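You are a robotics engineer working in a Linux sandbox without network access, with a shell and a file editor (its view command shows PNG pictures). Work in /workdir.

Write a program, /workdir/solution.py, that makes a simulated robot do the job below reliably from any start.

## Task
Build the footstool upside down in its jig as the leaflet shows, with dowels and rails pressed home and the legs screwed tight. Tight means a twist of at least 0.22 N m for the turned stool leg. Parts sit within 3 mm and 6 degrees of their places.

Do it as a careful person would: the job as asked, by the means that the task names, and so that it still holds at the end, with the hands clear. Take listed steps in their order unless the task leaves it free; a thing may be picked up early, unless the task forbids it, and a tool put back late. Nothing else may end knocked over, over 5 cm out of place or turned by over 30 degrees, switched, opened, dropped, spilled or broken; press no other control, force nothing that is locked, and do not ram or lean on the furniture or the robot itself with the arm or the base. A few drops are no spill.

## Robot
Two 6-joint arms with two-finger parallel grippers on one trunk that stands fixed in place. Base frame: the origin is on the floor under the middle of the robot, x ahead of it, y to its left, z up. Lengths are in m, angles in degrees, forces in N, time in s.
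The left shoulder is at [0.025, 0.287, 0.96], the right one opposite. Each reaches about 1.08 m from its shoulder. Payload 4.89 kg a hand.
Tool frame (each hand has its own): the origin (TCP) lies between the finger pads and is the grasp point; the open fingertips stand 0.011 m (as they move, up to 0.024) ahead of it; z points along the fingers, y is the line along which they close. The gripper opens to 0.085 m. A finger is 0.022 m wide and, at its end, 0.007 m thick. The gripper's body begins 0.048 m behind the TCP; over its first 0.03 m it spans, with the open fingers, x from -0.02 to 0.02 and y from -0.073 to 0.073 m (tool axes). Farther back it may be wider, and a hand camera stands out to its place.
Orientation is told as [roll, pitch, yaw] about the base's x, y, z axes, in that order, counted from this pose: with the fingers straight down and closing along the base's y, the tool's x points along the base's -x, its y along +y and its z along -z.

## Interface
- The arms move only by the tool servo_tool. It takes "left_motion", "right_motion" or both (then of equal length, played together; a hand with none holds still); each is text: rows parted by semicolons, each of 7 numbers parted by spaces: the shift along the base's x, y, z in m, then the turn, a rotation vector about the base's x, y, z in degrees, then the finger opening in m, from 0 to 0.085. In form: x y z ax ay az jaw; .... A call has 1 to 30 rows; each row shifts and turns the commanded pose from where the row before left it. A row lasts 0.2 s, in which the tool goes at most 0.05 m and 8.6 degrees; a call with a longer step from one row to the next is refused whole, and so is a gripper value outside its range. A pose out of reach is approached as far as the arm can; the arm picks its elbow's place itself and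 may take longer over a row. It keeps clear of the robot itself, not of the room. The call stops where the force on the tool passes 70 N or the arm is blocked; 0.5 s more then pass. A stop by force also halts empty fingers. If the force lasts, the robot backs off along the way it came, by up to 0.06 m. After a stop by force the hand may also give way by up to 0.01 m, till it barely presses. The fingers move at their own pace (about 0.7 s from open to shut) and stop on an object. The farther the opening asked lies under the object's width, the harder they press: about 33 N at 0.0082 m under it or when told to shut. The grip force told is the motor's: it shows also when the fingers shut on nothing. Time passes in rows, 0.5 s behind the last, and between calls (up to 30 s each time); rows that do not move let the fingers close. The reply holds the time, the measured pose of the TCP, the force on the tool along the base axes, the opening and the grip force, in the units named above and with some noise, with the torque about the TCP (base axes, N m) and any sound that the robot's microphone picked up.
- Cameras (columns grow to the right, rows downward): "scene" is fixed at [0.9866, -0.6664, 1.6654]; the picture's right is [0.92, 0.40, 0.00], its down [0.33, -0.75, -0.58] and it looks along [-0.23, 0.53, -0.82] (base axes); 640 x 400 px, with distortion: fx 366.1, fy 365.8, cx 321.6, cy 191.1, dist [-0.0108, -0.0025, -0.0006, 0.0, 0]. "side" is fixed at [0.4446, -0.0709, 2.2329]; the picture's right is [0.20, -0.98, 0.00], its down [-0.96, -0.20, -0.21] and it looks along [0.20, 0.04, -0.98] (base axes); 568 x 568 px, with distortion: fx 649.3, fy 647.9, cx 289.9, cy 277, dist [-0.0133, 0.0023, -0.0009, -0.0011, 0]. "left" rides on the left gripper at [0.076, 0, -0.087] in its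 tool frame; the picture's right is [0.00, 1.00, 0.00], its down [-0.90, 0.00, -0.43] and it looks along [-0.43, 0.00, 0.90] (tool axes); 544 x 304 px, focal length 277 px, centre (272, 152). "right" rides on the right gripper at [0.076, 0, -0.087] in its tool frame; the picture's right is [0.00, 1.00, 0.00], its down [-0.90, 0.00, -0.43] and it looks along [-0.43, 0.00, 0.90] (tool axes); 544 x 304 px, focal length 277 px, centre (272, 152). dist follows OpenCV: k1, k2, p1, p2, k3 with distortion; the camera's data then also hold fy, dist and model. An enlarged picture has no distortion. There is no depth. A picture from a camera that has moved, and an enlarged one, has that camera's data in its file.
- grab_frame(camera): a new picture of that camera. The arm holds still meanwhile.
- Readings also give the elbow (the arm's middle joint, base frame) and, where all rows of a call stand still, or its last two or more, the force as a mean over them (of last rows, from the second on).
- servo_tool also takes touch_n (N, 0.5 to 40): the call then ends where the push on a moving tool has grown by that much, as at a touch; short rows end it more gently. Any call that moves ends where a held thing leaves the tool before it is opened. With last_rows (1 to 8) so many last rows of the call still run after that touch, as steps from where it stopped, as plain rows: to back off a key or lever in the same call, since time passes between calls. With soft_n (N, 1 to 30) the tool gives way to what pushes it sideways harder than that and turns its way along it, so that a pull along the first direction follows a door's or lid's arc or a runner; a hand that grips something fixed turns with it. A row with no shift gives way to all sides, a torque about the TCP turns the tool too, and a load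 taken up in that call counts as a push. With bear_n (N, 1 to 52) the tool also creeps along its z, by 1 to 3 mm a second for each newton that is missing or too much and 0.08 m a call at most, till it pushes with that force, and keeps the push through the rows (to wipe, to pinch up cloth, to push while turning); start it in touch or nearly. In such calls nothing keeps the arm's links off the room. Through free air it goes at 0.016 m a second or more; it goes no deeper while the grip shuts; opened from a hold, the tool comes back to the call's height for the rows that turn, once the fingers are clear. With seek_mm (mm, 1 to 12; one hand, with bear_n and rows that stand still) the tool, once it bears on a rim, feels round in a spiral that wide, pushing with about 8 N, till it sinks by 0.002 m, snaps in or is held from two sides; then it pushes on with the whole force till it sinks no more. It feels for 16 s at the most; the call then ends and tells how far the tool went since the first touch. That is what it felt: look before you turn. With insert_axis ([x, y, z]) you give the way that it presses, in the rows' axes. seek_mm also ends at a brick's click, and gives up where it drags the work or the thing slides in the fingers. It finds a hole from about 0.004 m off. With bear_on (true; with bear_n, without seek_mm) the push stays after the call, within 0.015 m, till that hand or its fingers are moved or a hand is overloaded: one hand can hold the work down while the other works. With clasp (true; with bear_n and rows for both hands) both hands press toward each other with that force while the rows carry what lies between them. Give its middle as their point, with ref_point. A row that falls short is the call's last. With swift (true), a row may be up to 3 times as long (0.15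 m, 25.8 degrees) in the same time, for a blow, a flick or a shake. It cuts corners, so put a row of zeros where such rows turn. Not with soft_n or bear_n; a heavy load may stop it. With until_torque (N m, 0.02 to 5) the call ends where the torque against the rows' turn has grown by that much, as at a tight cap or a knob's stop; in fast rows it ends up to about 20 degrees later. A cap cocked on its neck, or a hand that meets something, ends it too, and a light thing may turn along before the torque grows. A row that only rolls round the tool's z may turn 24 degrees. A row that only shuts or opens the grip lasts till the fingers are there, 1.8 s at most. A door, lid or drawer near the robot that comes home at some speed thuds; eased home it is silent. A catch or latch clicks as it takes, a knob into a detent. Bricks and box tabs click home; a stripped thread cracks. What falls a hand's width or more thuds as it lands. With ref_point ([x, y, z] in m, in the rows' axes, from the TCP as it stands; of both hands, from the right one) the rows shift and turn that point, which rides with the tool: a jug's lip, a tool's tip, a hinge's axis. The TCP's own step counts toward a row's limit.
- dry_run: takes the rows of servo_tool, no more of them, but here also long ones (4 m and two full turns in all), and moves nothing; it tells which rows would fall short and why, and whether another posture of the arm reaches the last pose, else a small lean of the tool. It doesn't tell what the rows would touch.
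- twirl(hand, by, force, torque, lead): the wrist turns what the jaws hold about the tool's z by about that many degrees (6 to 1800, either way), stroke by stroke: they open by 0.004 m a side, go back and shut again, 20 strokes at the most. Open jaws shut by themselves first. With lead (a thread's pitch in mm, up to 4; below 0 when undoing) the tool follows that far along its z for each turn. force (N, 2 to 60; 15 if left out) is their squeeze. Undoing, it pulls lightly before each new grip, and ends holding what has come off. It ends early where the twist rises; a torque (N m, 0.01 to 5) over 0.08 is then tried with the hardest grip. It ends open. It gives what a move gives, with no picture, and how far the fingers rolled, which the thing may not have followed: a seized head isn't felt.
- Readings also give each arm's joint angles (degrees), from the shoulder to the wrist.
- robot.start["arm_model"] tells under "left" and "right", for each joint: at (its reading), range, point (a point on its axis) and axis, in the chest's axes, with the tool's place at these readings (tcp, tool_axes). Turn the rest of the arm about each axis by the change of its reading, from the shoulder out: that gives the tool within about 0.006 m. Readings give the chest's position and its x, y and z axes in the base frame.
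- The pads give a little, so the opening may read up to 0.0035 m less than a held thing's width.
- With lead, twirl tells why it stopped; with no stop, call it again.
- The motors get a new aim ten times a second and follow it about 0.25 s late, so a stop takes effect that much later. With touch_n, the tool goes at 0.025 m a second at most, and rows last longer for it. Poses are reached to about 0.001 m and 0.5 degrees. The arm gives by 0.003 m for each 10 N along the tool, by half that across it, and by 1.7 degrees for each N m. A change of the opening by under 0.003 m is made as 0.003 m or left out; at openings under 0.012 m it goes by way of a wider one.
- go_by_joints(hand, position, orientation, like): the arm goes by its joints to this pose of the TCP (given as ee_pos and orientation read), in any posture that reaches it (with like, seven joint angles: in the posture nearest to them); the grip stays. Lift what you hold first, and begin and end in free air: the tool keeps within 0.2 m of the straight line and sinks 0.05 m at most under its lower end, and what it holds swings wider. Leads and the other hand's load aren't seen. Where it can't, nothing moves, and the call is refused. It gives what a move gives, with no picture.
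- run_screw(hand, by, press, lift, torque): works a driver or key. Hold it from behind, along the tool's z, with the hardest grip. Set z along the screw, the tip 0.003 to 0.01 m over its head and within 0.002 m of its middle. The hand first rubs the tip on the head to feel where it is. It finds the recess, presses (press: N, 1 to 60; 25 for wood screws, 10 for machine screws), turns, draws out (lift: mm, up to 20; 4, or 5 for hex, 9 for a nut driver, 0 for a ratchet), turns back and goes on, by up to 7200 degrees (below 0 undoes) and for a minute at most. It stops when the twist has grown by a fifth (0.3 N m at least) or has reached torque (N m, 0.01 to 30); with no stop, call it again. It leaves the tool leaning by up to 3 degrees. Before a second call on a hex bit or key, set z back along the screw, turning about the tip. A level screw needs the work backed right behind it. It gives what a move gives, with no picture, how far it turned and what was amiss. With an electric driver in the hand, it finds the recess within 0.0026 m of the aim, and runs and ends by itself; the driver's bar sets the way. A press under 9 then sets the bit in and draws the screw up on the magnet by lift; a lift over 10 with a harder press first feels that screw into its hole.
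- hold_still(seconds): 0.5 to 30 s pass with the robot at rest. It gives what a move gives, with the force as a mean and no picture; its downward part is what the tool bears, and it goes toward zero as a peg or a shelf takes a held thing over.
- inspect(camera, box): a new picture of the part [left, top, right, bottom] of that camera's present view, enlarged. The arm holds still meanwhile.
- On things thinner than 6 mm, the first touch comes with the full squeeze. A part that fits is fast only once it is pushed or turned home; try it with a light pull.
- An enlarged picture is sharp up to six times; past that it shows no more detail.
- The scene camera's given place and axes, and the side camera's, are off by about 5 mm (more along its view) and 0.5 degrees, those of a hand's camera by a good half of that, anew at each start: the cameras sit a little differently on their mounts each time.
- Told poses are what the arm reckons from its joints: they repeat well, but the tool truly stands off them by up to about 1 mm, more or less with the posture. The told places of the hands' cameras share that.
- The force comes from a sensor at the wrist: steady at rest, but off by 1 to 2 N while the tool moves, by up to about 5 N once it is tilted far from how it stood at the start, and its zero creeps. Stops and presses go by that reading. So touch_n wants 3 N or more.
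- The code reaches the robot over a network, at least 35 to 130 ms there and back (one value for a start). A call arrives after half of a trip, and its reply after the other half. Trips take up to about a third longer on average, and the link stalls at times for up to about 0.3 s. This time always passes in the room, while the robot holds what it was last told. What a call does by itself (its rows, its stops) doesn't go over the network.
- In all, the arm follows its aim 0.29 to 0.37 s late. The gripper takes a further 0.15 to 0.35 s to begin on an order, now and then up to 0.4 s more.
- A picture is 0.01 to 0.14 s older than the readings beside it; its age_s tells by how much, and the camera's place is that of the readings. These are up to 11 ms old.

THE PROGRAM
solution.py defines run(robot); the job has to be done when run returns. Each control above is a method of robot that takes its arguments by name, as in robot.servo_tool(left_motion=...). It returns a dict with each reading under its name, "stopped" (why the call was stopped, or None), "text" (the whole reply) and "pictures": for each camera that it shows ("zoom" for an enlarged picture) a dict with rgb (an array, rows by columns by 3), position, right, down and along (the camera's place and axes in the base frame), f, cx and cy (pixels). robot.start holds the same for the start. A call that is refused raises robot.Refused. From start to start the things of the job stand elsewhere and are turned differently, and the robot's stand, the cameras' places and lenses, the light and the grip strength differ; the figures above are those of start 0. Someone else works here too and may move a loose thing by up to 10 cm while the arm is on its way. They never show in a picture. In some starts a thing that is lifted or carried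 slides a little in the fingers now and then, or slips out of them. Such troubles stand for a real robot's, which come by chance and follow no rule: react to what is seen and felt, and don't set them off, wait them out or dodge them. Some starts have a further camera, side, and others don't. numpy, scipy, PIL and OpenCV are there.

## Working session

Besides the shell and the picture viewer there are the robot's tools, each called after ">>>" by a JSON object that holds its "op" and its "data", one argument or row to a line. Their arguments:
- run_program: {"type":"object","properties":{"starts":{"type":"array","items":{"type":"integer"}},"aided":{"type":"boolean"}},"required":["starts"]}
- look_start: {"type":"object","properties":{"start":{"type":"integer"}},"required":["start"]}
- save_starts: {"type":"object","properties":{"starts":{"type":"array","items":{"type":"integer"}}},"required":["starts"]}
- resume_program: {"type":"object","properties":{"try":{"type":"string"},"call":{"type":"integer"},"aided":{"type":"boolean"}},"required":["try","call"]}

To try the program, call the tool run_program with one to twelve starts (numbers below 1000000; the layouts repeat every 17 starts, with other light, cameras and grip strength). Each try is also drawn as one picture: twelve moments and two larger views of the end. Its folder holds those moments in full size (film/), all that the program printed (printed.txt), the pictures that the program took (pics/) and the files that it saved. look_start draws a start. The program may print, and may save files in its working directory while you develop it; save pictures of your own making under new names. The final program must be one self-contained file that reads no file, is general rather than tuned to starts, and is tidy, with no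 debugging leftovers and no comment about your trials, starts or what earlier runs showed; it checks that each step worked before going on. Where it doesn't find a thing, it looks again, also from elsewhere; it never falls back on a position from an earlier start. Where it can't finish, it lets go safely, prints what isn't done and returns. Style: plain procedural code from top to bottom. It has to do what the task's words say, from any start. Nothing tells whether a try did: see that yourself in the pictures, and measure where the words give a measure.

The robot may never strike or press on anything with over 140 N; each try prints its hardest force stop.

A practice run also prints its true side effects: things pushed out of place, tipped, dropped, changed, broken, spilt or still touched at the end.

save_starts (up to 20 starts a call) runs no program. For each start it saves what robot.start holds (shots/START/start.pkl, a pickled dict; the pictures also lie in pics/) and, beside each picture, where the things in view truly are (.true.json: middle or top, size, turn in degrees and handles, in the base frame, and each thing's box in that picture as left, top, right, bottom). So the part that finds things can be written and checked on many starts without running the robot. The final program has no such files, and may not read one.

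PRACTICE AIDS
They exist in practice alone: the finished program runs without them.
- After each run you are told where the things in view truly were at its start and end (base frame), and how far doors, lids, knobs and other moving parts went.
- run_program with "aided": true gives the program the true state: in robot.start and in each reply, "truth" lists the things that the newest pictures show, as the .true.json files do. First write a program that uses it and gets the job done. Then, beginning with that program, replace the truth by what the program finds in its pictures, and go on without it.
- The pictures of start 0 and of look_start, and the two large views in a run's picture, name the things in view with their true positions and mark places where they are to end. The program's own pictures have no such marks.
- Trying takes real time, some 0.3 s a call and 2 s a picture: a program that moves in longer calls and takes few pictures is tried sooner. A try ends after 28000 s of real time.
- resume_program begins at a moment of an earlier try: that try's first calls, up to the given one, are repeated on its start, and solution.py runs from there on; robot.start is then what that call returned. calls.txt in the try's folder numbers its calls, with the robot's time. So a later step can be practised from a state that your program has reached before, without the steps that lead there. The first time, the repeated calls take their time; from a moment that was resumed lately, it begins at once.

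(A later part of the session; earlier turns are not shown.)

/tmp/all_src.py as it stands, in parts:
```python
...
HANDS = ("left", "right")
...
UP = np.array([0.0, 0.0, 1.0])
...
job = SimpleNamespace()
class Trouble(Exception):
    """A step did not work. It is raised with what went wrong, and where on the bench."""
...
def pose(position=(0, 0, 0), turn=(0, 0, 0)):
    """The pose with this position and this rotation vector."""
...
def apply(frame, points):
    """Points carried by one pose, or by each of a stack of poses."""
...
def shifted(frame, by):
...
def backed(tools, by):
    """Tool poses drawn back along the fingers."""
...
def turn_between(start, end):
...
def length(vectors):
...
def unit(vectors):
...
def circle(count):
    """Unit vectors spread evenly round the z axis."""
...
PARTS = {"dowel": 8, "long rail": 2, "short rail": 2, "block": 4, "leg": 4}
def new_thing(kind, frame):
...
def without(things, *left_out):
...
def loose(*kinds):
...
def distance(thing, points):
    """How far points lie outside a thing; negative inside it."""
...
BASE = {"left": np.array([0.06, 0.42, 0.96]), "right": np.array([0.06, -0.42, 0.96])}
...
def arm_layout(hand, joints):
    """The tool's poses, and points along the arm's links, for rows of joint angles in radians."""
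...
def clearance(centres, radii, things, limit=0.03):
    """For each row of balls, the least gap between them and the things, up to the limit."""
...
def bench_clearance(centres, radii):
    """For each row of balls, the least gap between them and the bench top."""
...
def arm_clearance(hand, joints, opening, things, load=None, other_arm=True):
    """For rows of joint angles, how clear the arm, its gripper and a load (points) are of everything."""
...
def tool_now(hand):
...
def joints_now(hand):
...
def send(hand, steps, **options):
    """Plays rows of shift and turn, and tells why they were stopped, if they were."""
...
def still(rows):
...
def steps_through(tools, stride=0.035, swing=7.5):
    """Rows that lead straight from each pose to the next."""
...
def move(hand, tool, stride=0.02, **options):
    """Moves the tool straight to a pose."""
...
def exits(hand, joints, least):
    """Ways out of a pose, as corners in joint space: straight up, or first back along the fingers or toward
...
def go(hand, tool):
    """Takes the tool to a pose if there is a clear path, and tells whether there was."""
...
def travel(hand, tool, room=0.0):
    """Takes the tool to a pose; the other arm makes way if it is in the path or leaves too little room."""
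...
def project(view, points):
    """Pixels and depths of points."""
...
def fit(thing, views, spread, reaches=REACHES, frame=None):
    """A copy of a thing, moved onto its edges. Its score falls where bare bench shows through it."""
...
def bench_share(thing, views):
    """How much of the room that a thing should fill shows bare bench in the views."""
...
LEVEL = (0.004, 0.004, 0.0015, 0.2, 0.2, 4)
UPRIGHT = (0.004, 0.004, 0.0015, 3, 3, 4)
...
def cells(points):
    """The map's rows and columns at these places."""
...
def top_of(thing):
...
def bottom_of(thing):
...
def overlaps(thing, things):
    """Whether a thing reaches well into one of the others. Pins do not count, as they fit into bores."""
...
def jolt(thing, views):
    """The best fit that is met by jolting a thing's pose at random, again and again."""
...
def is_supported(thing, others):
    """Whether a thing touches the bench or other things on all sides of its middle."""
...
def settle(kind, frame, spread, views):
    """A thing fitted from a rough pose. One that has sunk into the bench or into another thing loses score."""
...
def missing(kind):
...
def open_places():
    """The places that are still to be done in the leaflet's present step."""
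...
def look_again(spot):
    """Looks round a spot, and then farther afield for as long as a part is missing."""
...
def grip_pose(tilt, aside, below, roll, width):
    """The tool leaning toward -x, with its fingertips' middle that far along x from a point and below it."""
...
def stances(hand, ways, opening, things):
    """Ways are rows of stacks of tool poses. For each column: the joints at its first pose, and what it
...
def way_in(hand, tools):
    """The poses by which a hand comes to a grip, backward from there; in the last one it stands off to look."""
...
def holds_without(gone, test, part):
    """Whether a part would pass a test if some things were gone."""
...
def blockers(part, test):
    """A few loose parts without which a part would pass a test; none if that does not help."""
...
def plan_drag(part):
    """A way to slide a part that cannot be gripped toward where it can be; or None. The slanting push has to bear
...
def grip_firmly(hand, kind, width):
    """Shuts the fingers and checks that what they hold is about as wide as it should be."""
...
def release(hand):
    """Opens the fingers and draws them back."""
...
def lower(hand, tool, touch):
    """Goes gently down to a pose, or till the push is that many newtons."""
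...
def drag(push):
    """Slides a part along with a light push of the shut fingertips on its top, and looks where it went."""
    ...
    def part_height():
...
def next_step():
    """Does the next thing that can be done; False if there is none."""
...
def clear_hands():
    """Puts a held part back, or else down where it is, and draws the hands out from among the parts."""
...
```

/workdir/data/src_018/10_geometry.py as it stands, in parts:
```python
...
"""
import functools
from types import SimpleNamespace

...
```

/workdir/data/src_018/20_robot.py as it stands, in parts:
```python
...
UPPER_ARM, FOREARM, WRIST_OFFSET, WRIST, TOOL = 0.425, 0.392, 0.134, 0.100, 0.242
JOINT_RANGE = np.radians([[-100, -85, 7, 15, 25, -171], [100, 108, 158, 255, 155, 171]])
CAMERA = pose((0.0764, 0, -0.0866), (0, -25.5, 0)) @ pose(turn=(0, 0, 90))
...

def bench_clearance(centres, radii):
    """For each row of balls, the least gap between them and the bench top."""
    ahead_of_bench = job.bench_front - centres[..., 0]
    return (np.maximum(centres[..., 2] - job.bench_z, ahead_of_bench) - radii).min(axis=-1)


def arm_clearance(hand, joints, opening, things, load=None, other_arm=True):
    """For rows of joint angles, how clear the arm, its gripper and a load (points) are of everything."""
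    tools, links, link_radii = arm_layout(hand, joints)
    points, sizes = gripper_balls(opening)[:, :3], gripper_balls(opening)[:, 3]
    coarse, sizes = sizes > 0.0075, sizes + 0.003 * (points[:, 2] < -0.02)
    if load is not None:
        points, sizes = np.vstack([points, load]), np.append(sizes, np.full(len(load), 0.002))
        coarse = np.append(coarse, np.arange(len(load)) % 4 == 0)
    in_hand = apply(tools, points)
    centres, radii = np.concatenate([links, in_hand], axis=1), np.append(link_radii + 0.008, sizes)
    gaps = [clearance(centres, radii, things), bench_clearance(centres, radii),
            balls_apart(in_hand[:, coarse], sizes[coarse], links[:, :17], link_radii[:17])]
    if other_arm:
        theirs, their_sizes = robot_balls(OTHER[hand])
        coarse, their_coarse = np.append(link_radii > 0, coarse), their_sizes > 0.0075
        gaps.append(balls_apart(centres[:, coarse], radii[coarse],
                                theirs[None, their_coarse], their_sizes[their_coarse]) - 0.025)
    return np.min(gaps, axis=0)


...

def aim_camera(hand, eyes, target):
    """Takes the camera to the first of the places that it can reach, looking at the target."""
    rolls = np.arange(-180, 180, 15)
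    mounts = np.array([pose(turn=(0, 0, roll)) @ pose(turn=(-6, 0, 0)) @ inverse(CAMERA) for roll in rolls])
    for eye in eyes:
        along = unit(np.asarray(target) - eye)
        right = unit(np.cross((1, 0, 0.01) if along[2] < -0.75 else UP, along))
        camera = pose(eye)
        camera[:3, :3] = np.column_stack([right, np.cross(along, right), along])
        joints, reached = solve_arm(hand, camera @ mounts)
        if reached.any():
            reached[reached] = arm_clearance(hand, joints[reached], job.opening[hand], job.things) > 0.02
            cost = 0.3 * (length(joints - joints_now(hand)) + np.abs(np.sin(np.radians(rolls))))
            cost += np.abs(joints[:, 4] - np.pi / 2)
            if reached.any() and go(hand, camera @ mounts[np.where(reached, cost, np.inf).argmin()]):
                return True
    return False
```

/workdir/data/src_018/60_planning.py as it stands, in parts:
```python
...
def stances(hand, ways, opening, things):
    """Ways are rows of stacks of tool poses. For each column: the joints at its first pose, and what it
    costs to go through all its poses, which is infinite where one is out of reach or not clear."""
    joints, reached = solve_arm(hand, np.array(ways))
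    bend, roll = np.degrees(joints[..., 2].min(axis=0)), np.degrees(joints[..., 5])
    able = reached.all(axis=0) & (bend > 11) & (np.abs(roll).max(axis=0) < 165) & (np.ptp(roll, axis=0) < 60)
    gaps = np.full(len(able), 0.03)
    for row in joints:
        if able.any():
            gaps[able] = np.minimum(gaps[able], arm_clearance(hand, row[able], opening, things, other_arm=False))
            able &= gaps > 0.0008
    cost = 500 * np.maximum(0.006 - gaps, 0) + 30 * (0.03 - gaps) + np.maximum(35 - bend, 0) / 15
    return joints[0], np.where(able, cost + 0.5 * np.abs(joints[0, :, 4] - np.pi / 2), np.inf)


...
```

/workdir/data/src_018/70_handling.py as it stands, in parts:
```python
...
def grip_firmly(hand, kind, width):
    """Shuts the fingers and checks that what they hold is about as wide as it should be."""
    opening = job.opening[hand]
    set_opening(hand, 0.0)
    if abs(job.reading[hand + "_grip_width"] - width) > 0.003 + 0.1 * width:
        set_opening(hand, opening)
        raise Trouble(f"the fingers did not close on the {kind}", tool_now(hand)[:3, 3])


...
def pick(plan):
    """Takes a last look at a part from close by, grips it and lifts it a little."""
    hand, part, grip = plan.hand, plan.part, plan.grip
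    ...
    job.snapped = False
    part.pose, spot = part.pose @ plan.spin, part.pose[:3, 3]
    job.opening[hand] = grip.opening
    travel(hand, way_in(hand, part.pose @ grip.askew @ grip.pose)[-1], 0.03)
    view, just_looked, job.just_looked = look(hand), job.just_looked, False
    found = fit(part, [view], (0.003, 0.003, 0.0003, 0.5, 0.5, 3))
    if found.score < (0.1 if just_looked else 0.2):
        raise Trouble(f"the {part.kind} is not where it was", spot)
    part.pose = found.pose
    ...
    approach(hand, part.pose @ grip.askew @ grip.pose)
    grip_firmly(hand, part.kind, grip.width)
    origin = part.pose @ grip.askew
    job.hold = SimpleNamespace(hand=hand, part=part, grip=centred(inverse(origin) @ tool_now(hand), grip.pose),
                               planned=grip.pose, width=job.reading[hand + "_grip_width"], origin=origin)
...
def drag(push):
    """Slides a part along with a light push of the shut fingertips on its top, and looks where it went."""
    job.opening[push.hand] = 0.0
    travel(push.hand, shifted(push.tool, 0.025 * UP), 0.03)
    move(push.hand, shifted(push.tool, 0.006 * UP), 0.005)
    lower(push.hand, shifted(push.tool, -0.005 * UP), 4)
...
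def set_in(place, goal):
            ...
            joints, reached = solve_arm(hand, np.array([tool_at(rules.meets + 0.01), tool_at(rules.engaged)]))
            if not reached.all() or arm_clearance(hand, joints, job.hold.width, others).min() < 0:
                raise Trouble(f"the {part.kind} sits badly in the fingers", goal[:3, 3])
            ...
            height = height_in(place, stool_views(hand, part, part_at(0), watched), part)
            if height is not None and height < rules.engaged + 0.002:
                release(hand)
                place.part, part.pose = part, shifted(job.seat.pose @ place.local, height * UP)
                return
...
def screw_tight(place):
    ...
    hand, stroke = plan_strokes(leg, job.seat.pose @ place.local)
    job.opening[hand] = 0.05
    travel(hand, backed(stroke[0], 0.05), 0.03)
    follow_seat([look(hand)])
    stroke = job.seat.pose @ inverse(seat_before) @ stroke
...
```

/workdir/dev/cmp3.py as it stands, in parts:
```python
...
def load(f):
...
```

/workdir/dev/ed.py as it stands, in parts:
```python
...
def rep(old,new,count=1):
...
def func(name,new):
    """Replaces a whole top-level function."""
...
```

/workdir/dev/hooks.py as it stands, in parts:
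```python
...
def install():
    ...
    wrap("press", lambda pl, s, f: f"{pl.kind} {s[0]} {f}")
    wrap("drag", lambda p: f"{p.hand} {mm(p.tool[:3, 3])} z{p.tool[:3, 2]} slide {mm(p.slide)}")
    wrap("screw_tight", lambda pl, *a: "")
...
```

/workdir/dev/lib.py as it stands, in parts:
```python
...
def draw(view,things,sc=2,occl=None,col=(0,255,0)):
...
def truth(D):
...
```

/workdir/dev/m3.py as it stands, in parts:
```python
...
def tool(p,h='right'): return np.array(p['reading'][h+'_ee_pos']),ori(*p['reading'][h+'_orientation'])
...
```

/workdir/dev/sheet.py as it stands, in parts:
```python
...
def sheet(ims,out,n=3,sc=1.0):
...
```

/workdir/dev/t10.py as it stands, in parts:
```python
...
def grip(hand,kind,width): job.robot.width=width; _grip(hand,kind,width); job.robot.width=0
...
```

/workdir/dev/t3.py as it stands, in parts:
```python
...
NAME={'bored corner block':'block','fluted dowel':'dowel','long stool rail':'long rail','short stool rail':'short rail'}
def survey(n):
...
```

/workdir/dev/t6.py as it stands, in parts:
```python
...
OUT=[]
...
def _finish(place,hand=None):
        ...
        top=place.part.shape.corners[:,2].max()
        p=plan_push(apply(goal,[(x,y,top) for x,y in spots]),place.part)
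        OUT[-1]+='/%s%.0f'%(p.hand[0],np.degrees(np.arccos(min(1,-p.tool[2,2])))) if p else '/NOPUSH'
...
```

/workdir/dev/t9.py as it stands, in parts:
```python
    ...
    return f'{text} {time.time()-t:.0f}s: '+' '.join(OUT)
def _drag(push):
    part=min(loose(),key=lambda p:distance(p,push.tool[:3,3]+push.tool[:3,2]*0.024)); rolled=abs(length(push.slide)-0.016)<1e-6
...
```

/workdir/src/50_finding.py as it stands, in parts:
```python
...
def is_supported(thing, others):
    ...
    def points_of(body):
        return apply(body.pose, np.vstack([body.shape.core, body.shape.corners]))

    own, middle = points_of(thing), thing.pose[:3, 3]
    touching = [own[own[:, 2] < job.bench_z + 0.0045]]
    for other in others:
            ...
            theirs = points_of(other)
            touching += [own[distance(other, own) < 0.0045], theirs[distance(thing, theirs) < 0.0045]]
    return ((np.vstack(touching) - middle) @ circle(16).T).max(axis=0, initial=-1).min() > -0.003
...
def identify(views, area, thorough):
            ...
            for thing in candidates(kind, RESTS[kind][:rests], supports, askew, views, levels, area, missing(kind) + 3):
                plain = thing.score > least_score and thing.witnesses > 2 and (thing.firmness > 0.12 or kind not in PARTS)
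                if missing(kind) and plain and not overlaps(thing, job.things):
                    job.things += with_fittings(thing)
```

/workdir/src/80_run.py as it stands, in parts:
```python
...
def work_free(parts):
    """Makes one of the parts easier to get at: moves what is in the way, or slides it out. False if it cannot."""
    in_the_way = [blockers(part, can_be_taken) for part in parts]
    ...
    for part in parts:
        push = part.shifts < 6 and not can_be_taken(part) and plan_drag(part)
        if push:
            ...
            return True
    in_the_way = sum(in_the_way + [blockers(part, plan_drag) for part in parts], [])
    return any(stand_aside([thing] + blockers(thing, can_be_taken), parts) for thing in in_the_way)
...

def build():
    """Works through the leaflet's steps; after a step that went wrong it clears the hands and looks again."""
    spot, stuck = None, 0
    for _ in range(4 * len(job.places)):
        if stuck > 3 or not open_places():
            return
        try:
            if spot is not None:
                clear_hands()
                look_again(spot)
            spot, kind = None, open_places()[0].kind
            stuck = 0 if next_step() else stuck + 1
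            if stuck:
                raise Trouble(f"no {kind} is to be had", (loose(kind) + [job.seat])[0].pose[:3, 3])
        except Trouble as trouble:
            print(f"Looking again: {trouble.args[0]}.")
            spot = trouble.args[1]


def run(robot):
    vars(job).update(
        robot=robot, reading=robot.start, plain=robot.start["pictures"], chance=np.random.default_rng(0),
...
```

```bash
cd /workdir/dev; cat > e24.py <<'E'
from ed import *
rep("np.vstack([body.shape.core, body.shape.corners]))","np.vstack([body.shape.edges[:, 0], body.shape.corners]))")
rep("job.bench_z + 0.0045]]","job.bench_z + 0.003]]")
rep("own[distance(other, own) < 0.0045], theirs[distance(thing, theirs) < 0.0045]]","own[distance(other, own) < 0.003], theirs[distance(thing, theirs) < 0.003]]")
E
PYTHONPATH=. python e24.py; cd ..; cat dev/t3.py dev/cmp3.py; export OMP_NUM_THREADS=1 OPENBLAS_NUM_THREADS=1; time timeout 560 python dev/t3.py "range(17)" > v/t3_new.txt; python dev/cmp3.py
```

```text
import sys; sys.path.insert(0,'dev')
from lib import *
NAME={'bored corner block':'block','fluted dowel':'dowel','long stool rail':'long rail','short stool rail':'short rail'}
def survey(n):
    V,D=load_views(n); t=time.time(); find_bench(V)
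    levels=level_maps(V)
    S=candidates('seat',RESTS['seat'],(0,),False,V,levels,job.inset>0,1)[0]
    calibrate(S,V); S=fit(S,V,LEVEL); job.things=with_fittings(S); job.seat=S; job.bench_z=S.pose[2,3]-0.018
    identify(V,job.inset>0,True)
    return V,D,time.time()-t
def report(n):
    V,D,dt=survey(n); out=[f'== {n} {dt:.1f}s front {job.bench_front:.3f} seat {job.things[0].pose[:3,3]}']
    T=truth(D)
    for kind in RESTS:
        l=[]
        for th in job.things:
            if th.kind!=kind: continue
            c=th.pose[:3,3]; e=''
            ts=[t for t in T if NAME.get(t['name'])==kind]
            if kind=='block': c=apply(th.pose,np.array([0,0.004,0]))
            if ts: e='/%.1f'%(1000*min(length(c-t['centre']) for t in ts))
            tilt=np.degrees(np.arccos(th.pose[2,2]))
            l.append('%.2f%s%s'%(th.score,e,'<%.0f'%tilt if tilt>3 else ''))
        out.append(f'{kind}: '+' '.join(l)+(' MISSING' if len(l)<PARTS.get(kind,1) else ''))
    pickle.dump([(t.kind,t.pose,t.score) for t in job.things]+[job.mount],open(f'/workdir/data/m{n}.pkl','wb'))
    return out[0]+'\n   '+' | '.join(out[1:])
if __name__=='__main__':
    import multiprocessing as mp
    cv2.setNumThreads(1)
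    with mp.Pool(2) as p:
        for r in p.imap(report,eval(sys.argv[1])): print(r,flush=True)
import re,sys,numpy as np
def load(f):
    L=open(f).read().split('== ')[1:]; return {l.split()[0]:l for l in L}
a,b=load('/workdir/v/t3_old.txt'),load('/workdir/v/t3_new.txt')
for k in a:
    sa,sb=(np.array([float(x) for x in re.findall(r' (0\.\d\d)(?=[ /<\n])',t.split('\n')[1])]) for t in (a[k],b[k]))
    eb=[float(x) for x in re.findall(r'/(\d+\.\d)',b[k])]
    print(k,a[k].split()[1],b[k].split()[1],len(sa),len(sb),'min',sa.min(),sb.min(),'maxdiff',np.abs(sa-sb).max().round(2) if len(sa)==len(sb) else '?','maxerr',max(eb),'MISSING'*('MISSING' in b[k]))
0 8.3s 15.4s 24 24 min 0.61 0.61 maxdiff 0.15 maxerr 2.0 
1 5.2s 8.4s 24 24 min 0.64 0.66 maxdiff 0.16 maxerr 1.3 
2 5.0s 7.9s 24 24 min 0.65 0.65 maxdiff 0.16 maxerr 1.2 
3 8.3s 15.1s 24 24 min 0.64 0.67 maxdiff 0.15 maxerr 1.4 
4 19.9s 15.7s 24 24 min 0.54 0.66 maxdiff 0.15 maxerr 1.4 
5 31.9s 51.1s 23 23 min 0.57 0.57 maxdiff 0.15 maxerr 1.2 MISSING
6 8.5s 16.8s 24 24 min 0.63 0.63 maxdiff 0.15 maxerr 2.3 
7 5.2s 34.8s 24 23 min 0.61 0.51 maxdiff ? maxerr 2.9 MISSING
8 7.1s 12.7s 24 24 min 0.6 0.6 maxdiff 0.16 maxerr 1.4 
9 4.6s 6.6s 24 24 min 0.64 0.68 maxdiff 0.15 maxerr 2.1 
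10 4.7s 6.5s 24 24 min 0.59 0.63 maxdiff 0.15 maxerr 1.4 
11 7.1s 12.6s 24 24 min 0.68 0.71 maxdiff 0.15 maxerr 1.4 
12 8.9s 13.9s 24 24 min 0.58 0.58 maxdiff 0.16 maxerr 1.2 
13 5.0s 7.0s 24 24 min 0.62 0.66 maxdiff 0.15 maxerr 1.9 
14 8.5s 15.0s 24 24 min 0.57 0.59 maxdiff 0.21 maxerr 2.5 
15 20.5s 36.7s 24 24 min 0.61 0.7 maxdiff 0.15 maxerr 1.4 
16 7.6s 14.2s 24 24 min 0.57 0.64 maxdiff 0.16 maxerr 2.8 
real	2m36.308s
user	4m57.242s
sys	0m1.927s
```

```bash
cd /workdir; export OMP_NUM_THREADS=1 OPENBLAS_NUM_THREADS=1; grep -A1 "== 7 " v/t3_old.txt v/t3_new.txt | cut -c1-600; cat > dev/d10.py <<'E'
import sys; sys.path.insert(0,'dev')
from lib import *
old=pickle.load(open('/workdir/data/m7.pkl','rb'))
import t3
V,D,dt=t3.survey(7)
for t in truth(D):
    k=t3.NAME.get(t['name'])
    if k and min(length(x.pose[:3,3]-t['centre']) for x in job.things if x.kind==k)>0.006:
        print(t['name'],t['centre'],t['tilt'],t['yaw'])
        b=max((settle(k,pose(t['centre'],(0,0,a)),UPRIGHT,V) for a in range(0,360,10)),key=lambda x:x.score)
        print(b.score,b.firmness,b.witnesses,b.evidence,is_supported(b,job.things),b.pose[:3,3])
for t in loose():
    f=fit(t,V,UPRIGHT); print(t.kind,t.pose[:3,3],round(t.score,2),round(f.firmness,2),f.witnesses,is_supported(t,without(job.things,t)))
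E
python dev/d10.py
```

```text
v/t3_old.txt:== 7 5.2s front 0.579 seat [0.7892 0.1501 0.7583]
v/t3_old.txt-   seat: 0.76 | leaflet: 0.82<62 | leg holder: 0.66 | dowel holder: 0.74 | long rail: 0.90/0.4 0.89/0.7 | short rail: 0.88/0.6 0.87/0.9 | leg: 0.78 0.78 0.63 0.61 | block: 0.78/0.5 0.72/1.6 0.68/2.1 0.67/2.9 | dowel: 0.74/1.9 0.71/1.4 0.70/0.7 0.69/1.2<3 0.67/0.7 0.64/0.3 0.64/0.9 0.64/1.5
--
v/t3_new.txt:== 7 34.8s front 0.579 seat [0.7892 0.1501 0.7583]
v/t3_new.txt-   seat: 0.76 | leaflet: 0.82<62 | leg holder:  MISSING | dowel holder: 0.74 | long rail: 0.90/0.4 0.89/0.7 | short rail: 0.88/0.6 0.87/0.9 | leg: 0.78 0.78 0.55 0.51 | block: 0.78/0.5 0.71/1.6 0.68/2.1 0.64/2.9 | dowel: 0.89/1.7 0.86/1.4 0.85/0.7 0.82/0.7 0.79/1.5 0.79/0.9 0.73/1.2 0.70/0.6
long rail [0.8498 0.4767 0.7568] 0.9 0.76 8 True
long rail [0.7868 0.5803 0.7571] 0.89 0.7 7 True
short rail [0.8136 0.3731 0.7574] 0.88 0.74 10 True
short rail [0.8621 0.421  0.7572] 0.87 0.81 9 True
leg [ 0.6627 -0.2754  0.8146] 0.78 0.68 5 True
leg [ 0.6768 -0.3502  0.8143] 0.78 0.66 5 True
block [ 0.6617 -0.0672  0.7559] 0.78 0.71 8 True
block [ 0.8332 -0.1343  0.7549] 0.71 0.64 15 True
block [ 1.0962 -0.163   0.7545] 0.68 0.53 10 True
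block [ 0.9185 -0.3994  0.7533] 0.64 0.63 11 True
dowel [ 0.7698 -0.3396  0.7535] 0.89 0.63 7 True
dowel [0.9338 0.164  0.7557] 0.86 0.57 10 True
dowel [ 0.8044 -0.0548  0.7553] 0.85 0.6 14 True
dowel [ 0.7724 -0.0978  0.7553] 0.82 0.55 11 True
dowel [ 0.9948 -0.0601  0.7559] 0.79 0.51 12 True
dowel [ 0.9667 -0.3411  0.7544] 0.79 0.43 10 True
dowel [ 0.89   -0.0486  0.7551] 0.73 0.51 12 True
dowel [ 0.7595 -0.2     0.7548] 0.7 0.51 7 True
leg [ 0.8779 -0.2985  0.8323] 0.55 0.57 11 False
leg [ 0.7667 -0.2518  0.8323] 0.51 0.6 9 False
```

```bash
cd /workdir; export OMP_NUM_THREADS=1 OPENBLAS_NUM_THREADS=1; cat > dev/d10.py <<'E'
import sys; sys.path.insert(0,'dev')
from lib import *
import lib,t3
c0=lib.candidates
def c(kind,*a):
    r=c0(kind,*a)
    if kind=='leg holder': print([(round(t.score,2),t.witnesses,t.pose[:3,3].round(3).tolist(),overlaps(t,job.things)) for t in r[:3]],[t.kind for t in job.things if t.kind not in('stud','stop')])
    return r
lib.candidates=c
V,D,dt=t3.survey(7)
E
python dev/d10.py; diff <(cat data/src_018/50*) <(cat data/src_017/50*) | head -5; ls -la v/t3_old.txt
```

```text
[(np.float64(0.54), 14, [0.827, -0.27, 0.747], False), (np.float64(0.39), 14, [0.834, -0.27, 0.748], False), (np.float64(0.36), 14, [0.794, -0.27, 0.747], False)] ['seat', 'leaflet']
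[(np.float64(0.56), 14, [0.827, -0.27, 0.747], False), (np.float64(0.41), 14, [0.834, -0.27, 0.748], False), (np.float64(0.4), 14, [0.801, -0.27, 0.747], False)] ['seat', 'leaflet', 'dowel holder', 'long rail', 'long rail', 'short rail', 'short rail', 'leg', 'leg', 'block', 'block', 'block', 'block', 'dowel', 'dowel', 'dowel', 'dowel', 'dowel', 'dowel', 'dowel', 'dowel']
3,4c3,4
< # The bench is mapped in cells and layers; a map's rows run along x and its columns along y.
< CELL, LAYER = 0.0015, 0.003
---
> # The bench is mapped in cells; a map's rows run along x and its columns along y.
-rw-r--r-- 1 agent agent 5823 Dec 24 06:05 v/t3_old.txt
```

```bash
cd /workdir; export OMP_NUM_THREADS=1 OPENBLAS_NUM_THREADS=1; cat > dev/d10.py <<'E'
import sys; sys.path.insert(0,'dev')
from lib import *
import lib,t3
c0=lib.candidates
def c(kind,rests,sup,askew,V,*a):
    r=c0(kind,rests,sup,askew,V,*a)
    if kind=='leg holder':
        t=r[0]
        for _ in range(4):
            print(round(t.score,2),t.pose[:3,3],turn_between(np.eye(4),t.pose)); t=settle(kind,t.pose,LEVEL,V)
        t=jolt(r[0],V); print('jolt',round(t.score,2),t.pose[:3,3],turn_between(np.eye(4),t.pose))
        t=settle(kind,shifted(r[0].pose,(job.bench_z-bottom_of(r[0]))*UP),(0.004,0.004,0.0001,0.02,0.02,4),V); print('pinned',round(t.score,2),t.pose[:3,3],turn_between(np.eye(4),t.pose))
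        raise SystemExit
    return r
lib.candidates=c
V,D,dt=t3.survey(7)
E
python dev/d10.py
```

```text
0.54 [ 0.8269 -0.2697  0.7474] [ 0.1394 -0.1422  0.0483]
0.54 [ 0.827  -0.2697  0.7473] [ 0.2619 -0.1877  0.0503]
0.54 [ 0.827  -0.2697  0.7473] [ 0.3688 -0.2056  0.0545]
0.54 [ 0.827  -0.2697  0.7473] [ 0.4579 -0.2062  0.0562]
jolt 0.54 [ 0.827  -0.2696  0.7472] [ 0.9025 -0.1941  0.0699]
pinned 0.45 [ 0.8264 -0.2695  0.7493] [ 0.1366 -0.1368  0.1873]
```

```bash
cd /workdir; for f in v/t3_old.txt v/t3_new.txt; do grep -o "leg holder: [0-9.]*" $f | cut -d' ' -f3 | tr '\n' ' '; echo;  grep -o "dowel holder: [0-9.]*" $f | cut -d' ' -f3 | tr '\n' ' '; echo; done; export OMP_NUM_THREADS=1 OPENBLAS_NUM_THREADS=1; cat > dev/d10.py <<'E'
import sys; sys.path.insert(0,'dev')
from lib import *
import lib,t3
c0=lib.candidates
def c(kind,rests,sup,askew,V,*a):
    r=c0(kind,rests,sup,askew,V,*a)
    if kind=='leg holder':
        t=r[0]; print(bench_share(t,V))
        W=sorted(V,key=lambda v:length(project(v,t.pose[:3,3])[0]-(272,130)))[:4]
        sheet([draw(v,[t],1.4) for v in W],'/workdir/v/a.png',2)
        raise SystemExit
    return r
lib.candidates=c
V,D,dt=t3.survey(7)
E
python dev/d10.py
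```

```text
0.61 0.66 0.65 0.68 0.66 0.57 0.63 0.66 0.60 0.71 0.67 0.71 0.58 0.66 0.65 0.70 0.64 
0.80 0.81 0.83 0.79 0.82 0.61 0.76 0.74 0.83 0.80 0.74 0.87 0.81 0.78 0.72 0.73 0.75 
0.61 0.66 0.65 0.68 0.66 0.57 0.63  0.60 0.71 0.68 0.71 0.58 0.66 0.59 0.70 0.64 
0.80 0.81 0.83 0.79 0.82 0.61 0.76 0.74 0.83 0.80 0.74 0.87 0.81 0.78 0.72 0.73 0.75 
0.03453801796969291
```

View /workdir/v/a.png

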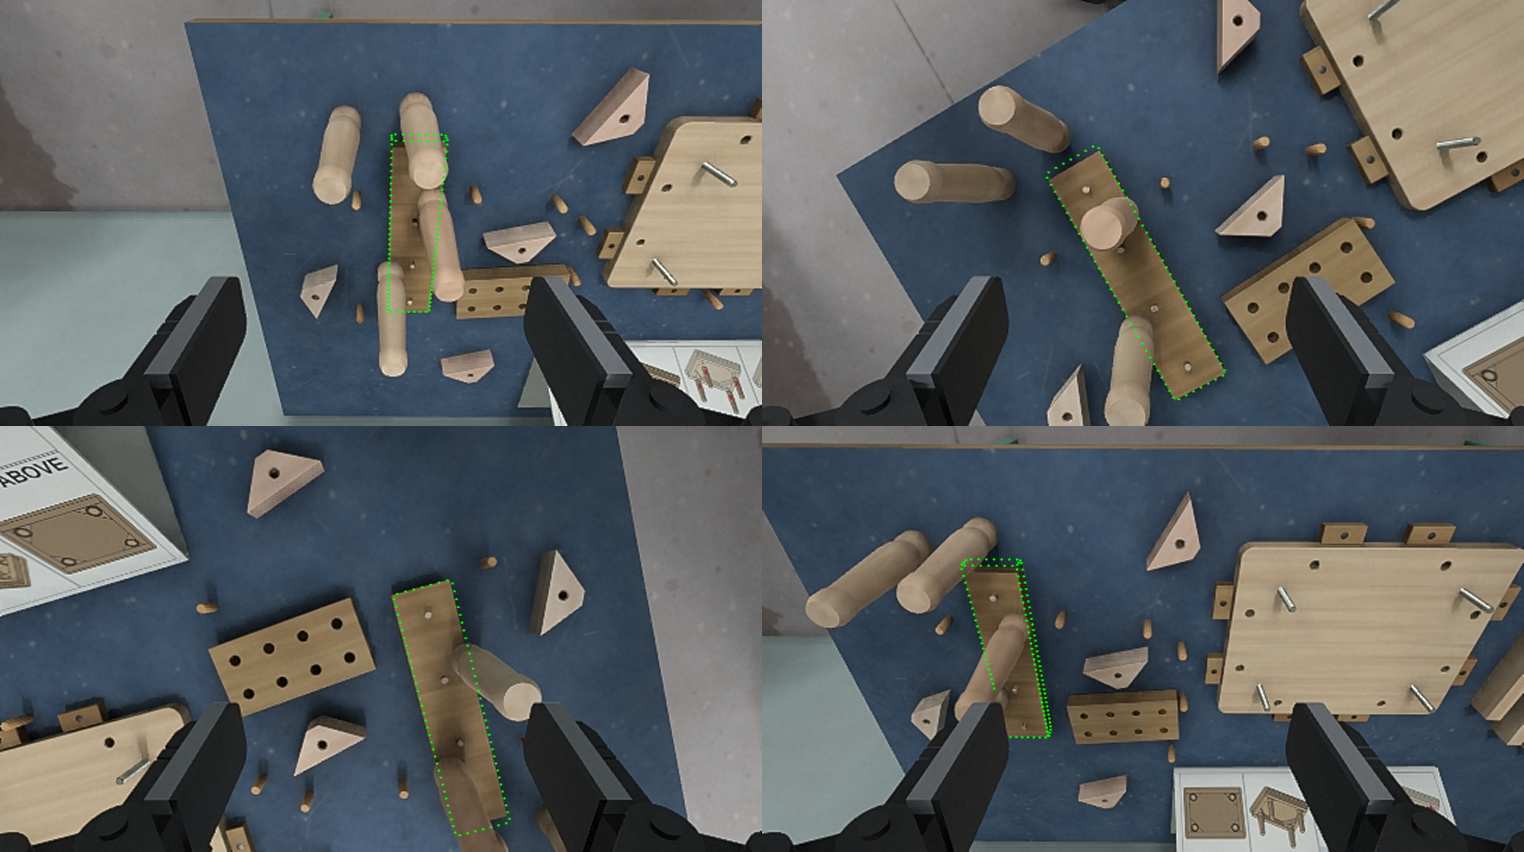

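```bash
cd /workdir/dev; cat > e25.py <<'E'
from ed import *
rep('''                plain = thing.score > least_score and thing.witnesses > 2 and (thing.firmness > 0.12 or kind not in PARTS)
                if missing(kind) and plain and not overlaps(thing, job.things):
''','''                plain = thing.score > least_score and thing.firmness > 0.12 if kind in PARTS else thing.score > 0.46
                if missing(kind) and plain and thing.witnesses > 2 and not overlaps(thing, job.things):
''')
# --- the robot's own mounting plate
func('bench_clearance','''
def ground_clearance(centres, radii):
    """For each row of balls, the least gap between them and the bench top or the plate that carries the arms."""
    x, _, z = np.moveaxis(centres, -1, 0)
    gaps = np.minimum(np.maximum(z - job.bench_z, job.bench_front - x), np.maximum(z - PLATE_TOP, x - PLATE_FRONT))
    return (gaps - radii).min(axis=-1)
''')
rep("bench_clearance(centres, radii),","ground_clearance(centres, radii),")
rep("JOINT_RANGE = ","PLATE_FRONT, PLATE_TOP = 0.21, 0.84\nJOINT_RANGE = ")
# --- changing the opening
rep('''def aim_camera(hand, eyes, target):''','''def come_to(hand, tool, opening):
    """Takes an empty hand to a pose, with a new opening. The fingers move only where they have room to."""
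    sizes = np.linspace(job.opening[hand], opening, 5)
    for *_, joints in exits(hand, joints_now(hand), 0):
        if all(arm_clearance(hand, [joints], size, job.things, other_arm=False)[0] > 0.003 for size in sizes):
            if np.array_equal(joints, joints_now(hand)) or go(hand, arm_layout(hand, joints)[0]):
                break
    job.opening[hand] = opening
    travel(hand, tool, 0.03)


def aim_camera(hand, eyes, target):''')
rep('''    job.opening[hand] = grip.opening
    travel(hand, way_in(hand, part.pose @ grip.askew @ grip.pose)[-1], 0.03)
''','''    come_to(hand, way_in(hand, part.pose @ grip.askew @ grip.pose)[-1], grip.opening)
''')
rep('''    job.opening[push.hand] = 0.0
    travel(push.hand, shifted(push.tool, (over + 0.015) * UP), 0.03)
''','''    come_to(push.hand, shifted(push.tool, (over + 0.015) * UP), 0.0)
''')
rep('''    job.opening[hand] = 0.05
    travel(hand, backed(stroke[0], 0.05), 0.03)
''','''    come_to(hand, backed(stroke[0], 0.05), 0.05)
''')
# --- grip check, misses
rep('''    if abs(job.reading[hand + "_grip_width"] - width) > 0.003 + 0.1 * width:
''','''    if not 0.8 * width + 0.0008 < job.reading[hand + "_grip_width"] < 1.1 * width + 0.003:
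''')
rep('''    if found.score < (0.1 if just_looked else 0.2):
''','''    job.misses.append(spot)
    if found.score < (0.1 if just_looked else 0.2):
''')
rep('''    grip_firmly(hand, part.kind, grip.width)
    origin =''','''    grip_firmly(hand, part.kind, grip.width)
    job.misses = [miss for miss in job.misses if length(miss - spot) > 0.012]
    origin =''')
# --- margins
rep("(bend > 11)","(bend > 14)")
rep("if not reached.all() or arm_clearance(hand, joints, job.hold.width, others).min() < 0:","if not reached.all() or arm_clearance(hand, joints, job.hold.width, others, other_arm=False).min() < -0.0015:")
E
PYTHONPATH=. python e25.py; grep -n "bench_clearance" *.py | head
```

```text
e25.py:8:func('bench_clearance','''
e25.py:15:rep("bench_clearance(centres, radii),","ground_clearance(centres, radii),")
```

```bash
cd /workdir/dev; cat > e26.py <<'E'
from ed import *
func('plan_push','''
def plan_push(points, part, slide=np.zeros(3), bears=True):
    """The cheapest way to bring shut fingertips down to one of the points and slide on from there, or None. They
    bear on the part, or else keep clear of it on their way down."""
    options = []
    for hand in HANDS:
        for tilt, aside in ((0, 0), (0, 0.008), (15, 0.011), (30, 0.011), (45, 0.011), (52, 0.011)):
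            edge = aside * np.array([np.cos(np.radians(tilt)), -np.sin(np.radians(tilt))])
            tools = np.array([pose(point) @ spin @ grip_pose(tilt, *edge, roll, 0.0)
                              for point in points for spin in ROUND for roll in (0, 180)])
            ways = [shifted(tools, by) for by in (0.025 * UP, 0.012 * UP, *np.outer(np.linspace(0, 1, 4), slide))]
            ways += [backed(ways[0], by) for by in (0.02, 0.04)]
            joints, costs = stances(hand, ways, 0.0, without(job.things, part))
            costs += tilt / 15 + 2 * (tilt == 0 and aside > 0) + 0.5 * length(joints - joints_now(hand))
            if not bears:
                costs += stances(hand, ways[:3], 0.0, [part])[1]
            options.append(SimpleNamespace(cost=costs.min(), hand=hand, tool=tools[costs.argmin()], slide=slide,
                                           bears=bears))
    best = min(options, key=lambda option: option.cost)
    return best if best.cost < np.inf else None
''')
func('plan_drag','''
def plan_shove(part):
    """A way to push a low part that cannot be gripped toward where it can be, or None. A round one is best rolled
    from above, a short way at a time; otherwise the fingertips go down behind it."""
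    others, middle, axis = without(job.things, part), part.pose[:3, 3], part.pose[:3, 2]
    core, low = apply(part.pose, part.shape.core), np.append(middle[:2], (middle[2] + bottom_of(part)) / 2)
    ways = apply(pose(turn=np.degrees(np.arctan2(axis[1], axis[0])) * UP), circle(16))
    slides = np.array([far * way for far in (0.015, 0.025, 0.04, 0.06) for way in ways])
    rolls = (np.abs(slides @ axis) < 0.001) * (len(part.shape.profile) > 0 and abs(axis[2]) < 0.2)
    gaps = np.array([clearance(core + 0.002 * UP + np.linspace(0, 1, 11)[:, None, None] * slide, 0.0, others)
                     for slide in slides])
    far = np.min([length(middle + slides - BASE[hand]) for hand in HANDS], axis=0)
    merits = 3 * gaps[:, -1] - 2 * np.maximum(far, 0.9) - 0.3 * length(slides) + 0.1 * rolls
    for k in [k for k in np.argsort(-merits) if gaps[k].min() > min(gaps[k, 0], 0.004) - 0.002][:24]:
        moved, way = new_thing(part.kind, shifted(part.pose, slides[k])), unit(slides[k])
        if job.inset[tuple(cells(moved.pose[:3, 3]))] > 0.04 and holds_without([part], can_be_taken, moved):
            line = low - np.outer(np.arange(0, 0.2, 0.001), way)
            behind = [line[np.argmax(distance(part, line) > gap)] for gap in (0.012, 0.017)]
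            ridge = [middle + height * axis + radius * UP for height, radius, _, _ in part.shape.profile[4:-4]]
            push = (rolls[k] and plan_push(ridge[::len(ridge) // 4], part, 0.016 * way)
                    or top_of(part) - bottom_of(part) < 0.09 and plan_push(behind, part, slides[k] + 0.004 * way, False))
            if push:
                return push
    return None
''')
func('drag','''
def shove(push):
    """Pushes or rolls a part along with the shut fingertips, and looks where it went."""
    hand = push.hand
    come_to(hand, shifted(push.tool, 0.025 * UP), 0.0)
    lower(hand, shifted(push.tool, -0.005 * push.bears * UP), 4)
    start = shifted(tool_now(hand), -0.002 * push.bears * UP)
    send(hand, steps_through([tool_now(hand), start, shifted(start, push.slide)], 0.0025) + still(1), touch_n=12)
    move(hand, shifted(tool_now(hand), 0.025 * UP - 0.002 * unit(push.slide)), 0.007)
    look_again(push.tool[:3, 3])
''')
rep("plan_drag(part)","plan_shove(part)")
rep("            drag(push)","            shove(push)")
rep("blockers(part, plan_drag)","blockers(part, plan_shove)")
rep("or slides it out.","or shoves it out.")
rep('''            if height is not None and height < rules.engaged + 0.002:
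                release(hand)
''','''            height = part_height() if job.snapped else height
            if height is not None and height < rules.engaged + 0.002:
                release(hand)
''')
func('build','''
def build():
    """Works through the leaflet's steps; after a step that went wrong it clears the hands and looks again. It
    gives up when the same thing keeps going wrong and no further part gets home."""
    spot, mishaps = None, collections.Counter()
    for _ in range(5 * len(job.places)):
        if not open_places() or max(mishaps.values(), default=0) > 6:
            return
        try:
            if spot is not None:
                clear_hands()
                look_again(spot)
            spot, kind = None, open_places()[0].kind
            if not next_step():
                job.misses = []
                raise Trouble(f"no {kind} is to be had", (loose(kind) + [job.seat])[0].pose[:3, 3])
        except Trouble as trouble:
            mishap, spot = trouble.args
            mishaps[mishap, sum(place.done for place in job.places)] += 1
            print(f"Looking again: {mishap}.")
''')
rep("import functools\n","import collections\nimport functools\n")
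E
PYTHONPATH=. python e26.py; sed -i 's/wrap("drag", lambda p: f"{p.hand}/wrap("shove", lambda p: f"{p.bears} {p.hand}/' hooks.py; python - <<'E'
s=open('/workdir/dev/t9.py').read()
i=s.index('def _drag'); j=s.index("if __name__")
s=s[:i]+'''def _shove(push):
    part=min(loose(),key=lambda p:distance(p,push.tool[:3,3]+push.tool[:3,2]*0.024+push.slide/3))
    part.pose=shifted(part.pose,push.slide/2 if push.bears else push.slide-0.004*unit(push.slide)); OUT.append('(%s %s)'%('ROLL' if push.bears else 'SHOVE',part.kind))
lib.shove=_shove
'''+s[j:]
open('/workdir/dev/t9.py','w').write(s)
E
cat t6.py | head -50; cd ..; export OMP_NUM_THREADS=1 OPENBLAS_NUM_THREADS=1; python dev/t3.py "[7]" | cut -c1-300
```

```text
"""Plans a whole build offline on a layout's model."""
import sys; sys.path.insert(0,'dev')
import lib
from lib import *
def load_model(n):
    V,D=load_views(n); find_bench(V); M=pickle.load(open(f'data/m{n}.pkl','rb')); job.mount=M[-1]
    job.things=[]
    for k,p,s in M[:-1]:
        if k in RESTS: job.things+=with_fittings(new_thing(k,p))
    job.seat=job.things[0]; job.bench_z=job.seat.pose[2,3]-0.018
    for p in loose(): steady(p)
    job.reading=D['start']; return V,D
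OUT=[]
def desc(plan):
    g=plan.grip.pose; tilt=np.degrees(np.arccos(np.clip(-g[2,2],-1,1))); sk=length(twist_of(plan.grip.askew)[3:])
    return '%s%s%.0f%s%s:%.1f'%(plan.part.kind[0],plan.hand[0].upper(),tilt,'~%.0f'%sk if sk>1 else '','' if plan.grip.for_fitting else '!',plan.cost)
def _pick(plan): OUT.append(desc(plan)); job.cur=plan
def _put(goal): job.cur.part.pose=goal; OUT[-1]='('+OUT[-1]+' to %.2f,%.2f%s)'%(*goal[:2,3],'' if abs(goal[2,2])>0.9 else ' lying')
def _set(place,goal): place.part=job.cur.part; place.part.pose=job.seat.pose@place.local
def _finish(place,hand=None):
    goal=job.seat.pose@place.local
    if place.kind=='leg':
        h,s=plan_strokes(place.part,goal); OUT[-1]+='/%s%.0f,%d'%(h[0],np.degrees(np.arccos(min(1,-s[0][2,2]))),8*(len(s)-1))
    else:
        spots=[(0.02,-0.012),(-0.02,-0.012),(0,-0.016)] if place.kind=='block' else [(0,0)]
        top=place.part.shape.corners[:,2].max()
        p=plan_push(apply(goal,[(x,y,top) for x,y in spots]),place.part)
        OUT[-1]+='/%s%.0f'%(p.hand[0],np.degrees(np.arccos(min(1,-p.tool[2,2])))) if p else '/NOPUSH'
    place.done=True
def _look(spot):
    if missing('block'):
        t=[t for t in truth(job.D) if t['name']=='bored corner block']
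        t=max(t,key=lambda t:min(length(p.pose[:3,3]-t['centre']) for p in loose('block')))
        job.things.append(new_thing('block',pose(t['centre'],(0,0,t['yaw']))))
def _drag(push):
    part=min(loose(),key=lambda p:distance(p,push.tool[:3,3])); part.pose=shifted(part.pose,push.slide); OUT.append('(DRAG %s %s)'%(part.kind,np.round(push.slide,3)))
lib.drag=_drag; lib.pick=_pick; lib.put_down=_put; lib.set_in=_set; lib.finish=_finish; lib.look_again=_look
def report(n):
    V,job.D=load_model(n); OUT.clear(); t=time.time(); k=0
    while open_places() and k<45:
        k+=1
        try:
            if not next_step(): OUT.append('STUCK '+open_places()[0].kind); break
        except Trouble as e: OUT.append('TROUBLE '+e.args[0]); break
    return f'== {n} {time.time()-t:.0f}s '+' '.join(o for o in OUT if len(sys.argv)>2 or ':' not in o or o[0]=='(' or float(o.split(':')[1].split('/')[0])>3.9)
if __name__=='__main__':
    import multiprocessing as mp
    cv2.setNumThreads(1)
    with mp.Pool(2) as p:
        for r in p.imap(report,eval(sys.argv[1])): print(r,flush=True)
== 7 15.3s front 0.579 seat [0.7892 0.1501 0.7583]
   seat: 0.76 | leaflet: 0.82<62 | leg holder: 0.54 | dowel holder: 0.74 | long rail: 0.90/0.4 0.89/0.7 | short rail: 0.88/0.6 0.87/0.9 | leg: 0.78 0.78 0.70 0.66 | block: 0.78/0.5 0.71/1.6 0.68/2.1 0.64/2.9 | dowel: 0.89/1.7 0.86/1.4 0.85/0.7 0.82/0.7 0.79/1.5 0.79/0.9 0.73/1.2 0.70/0.6
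```

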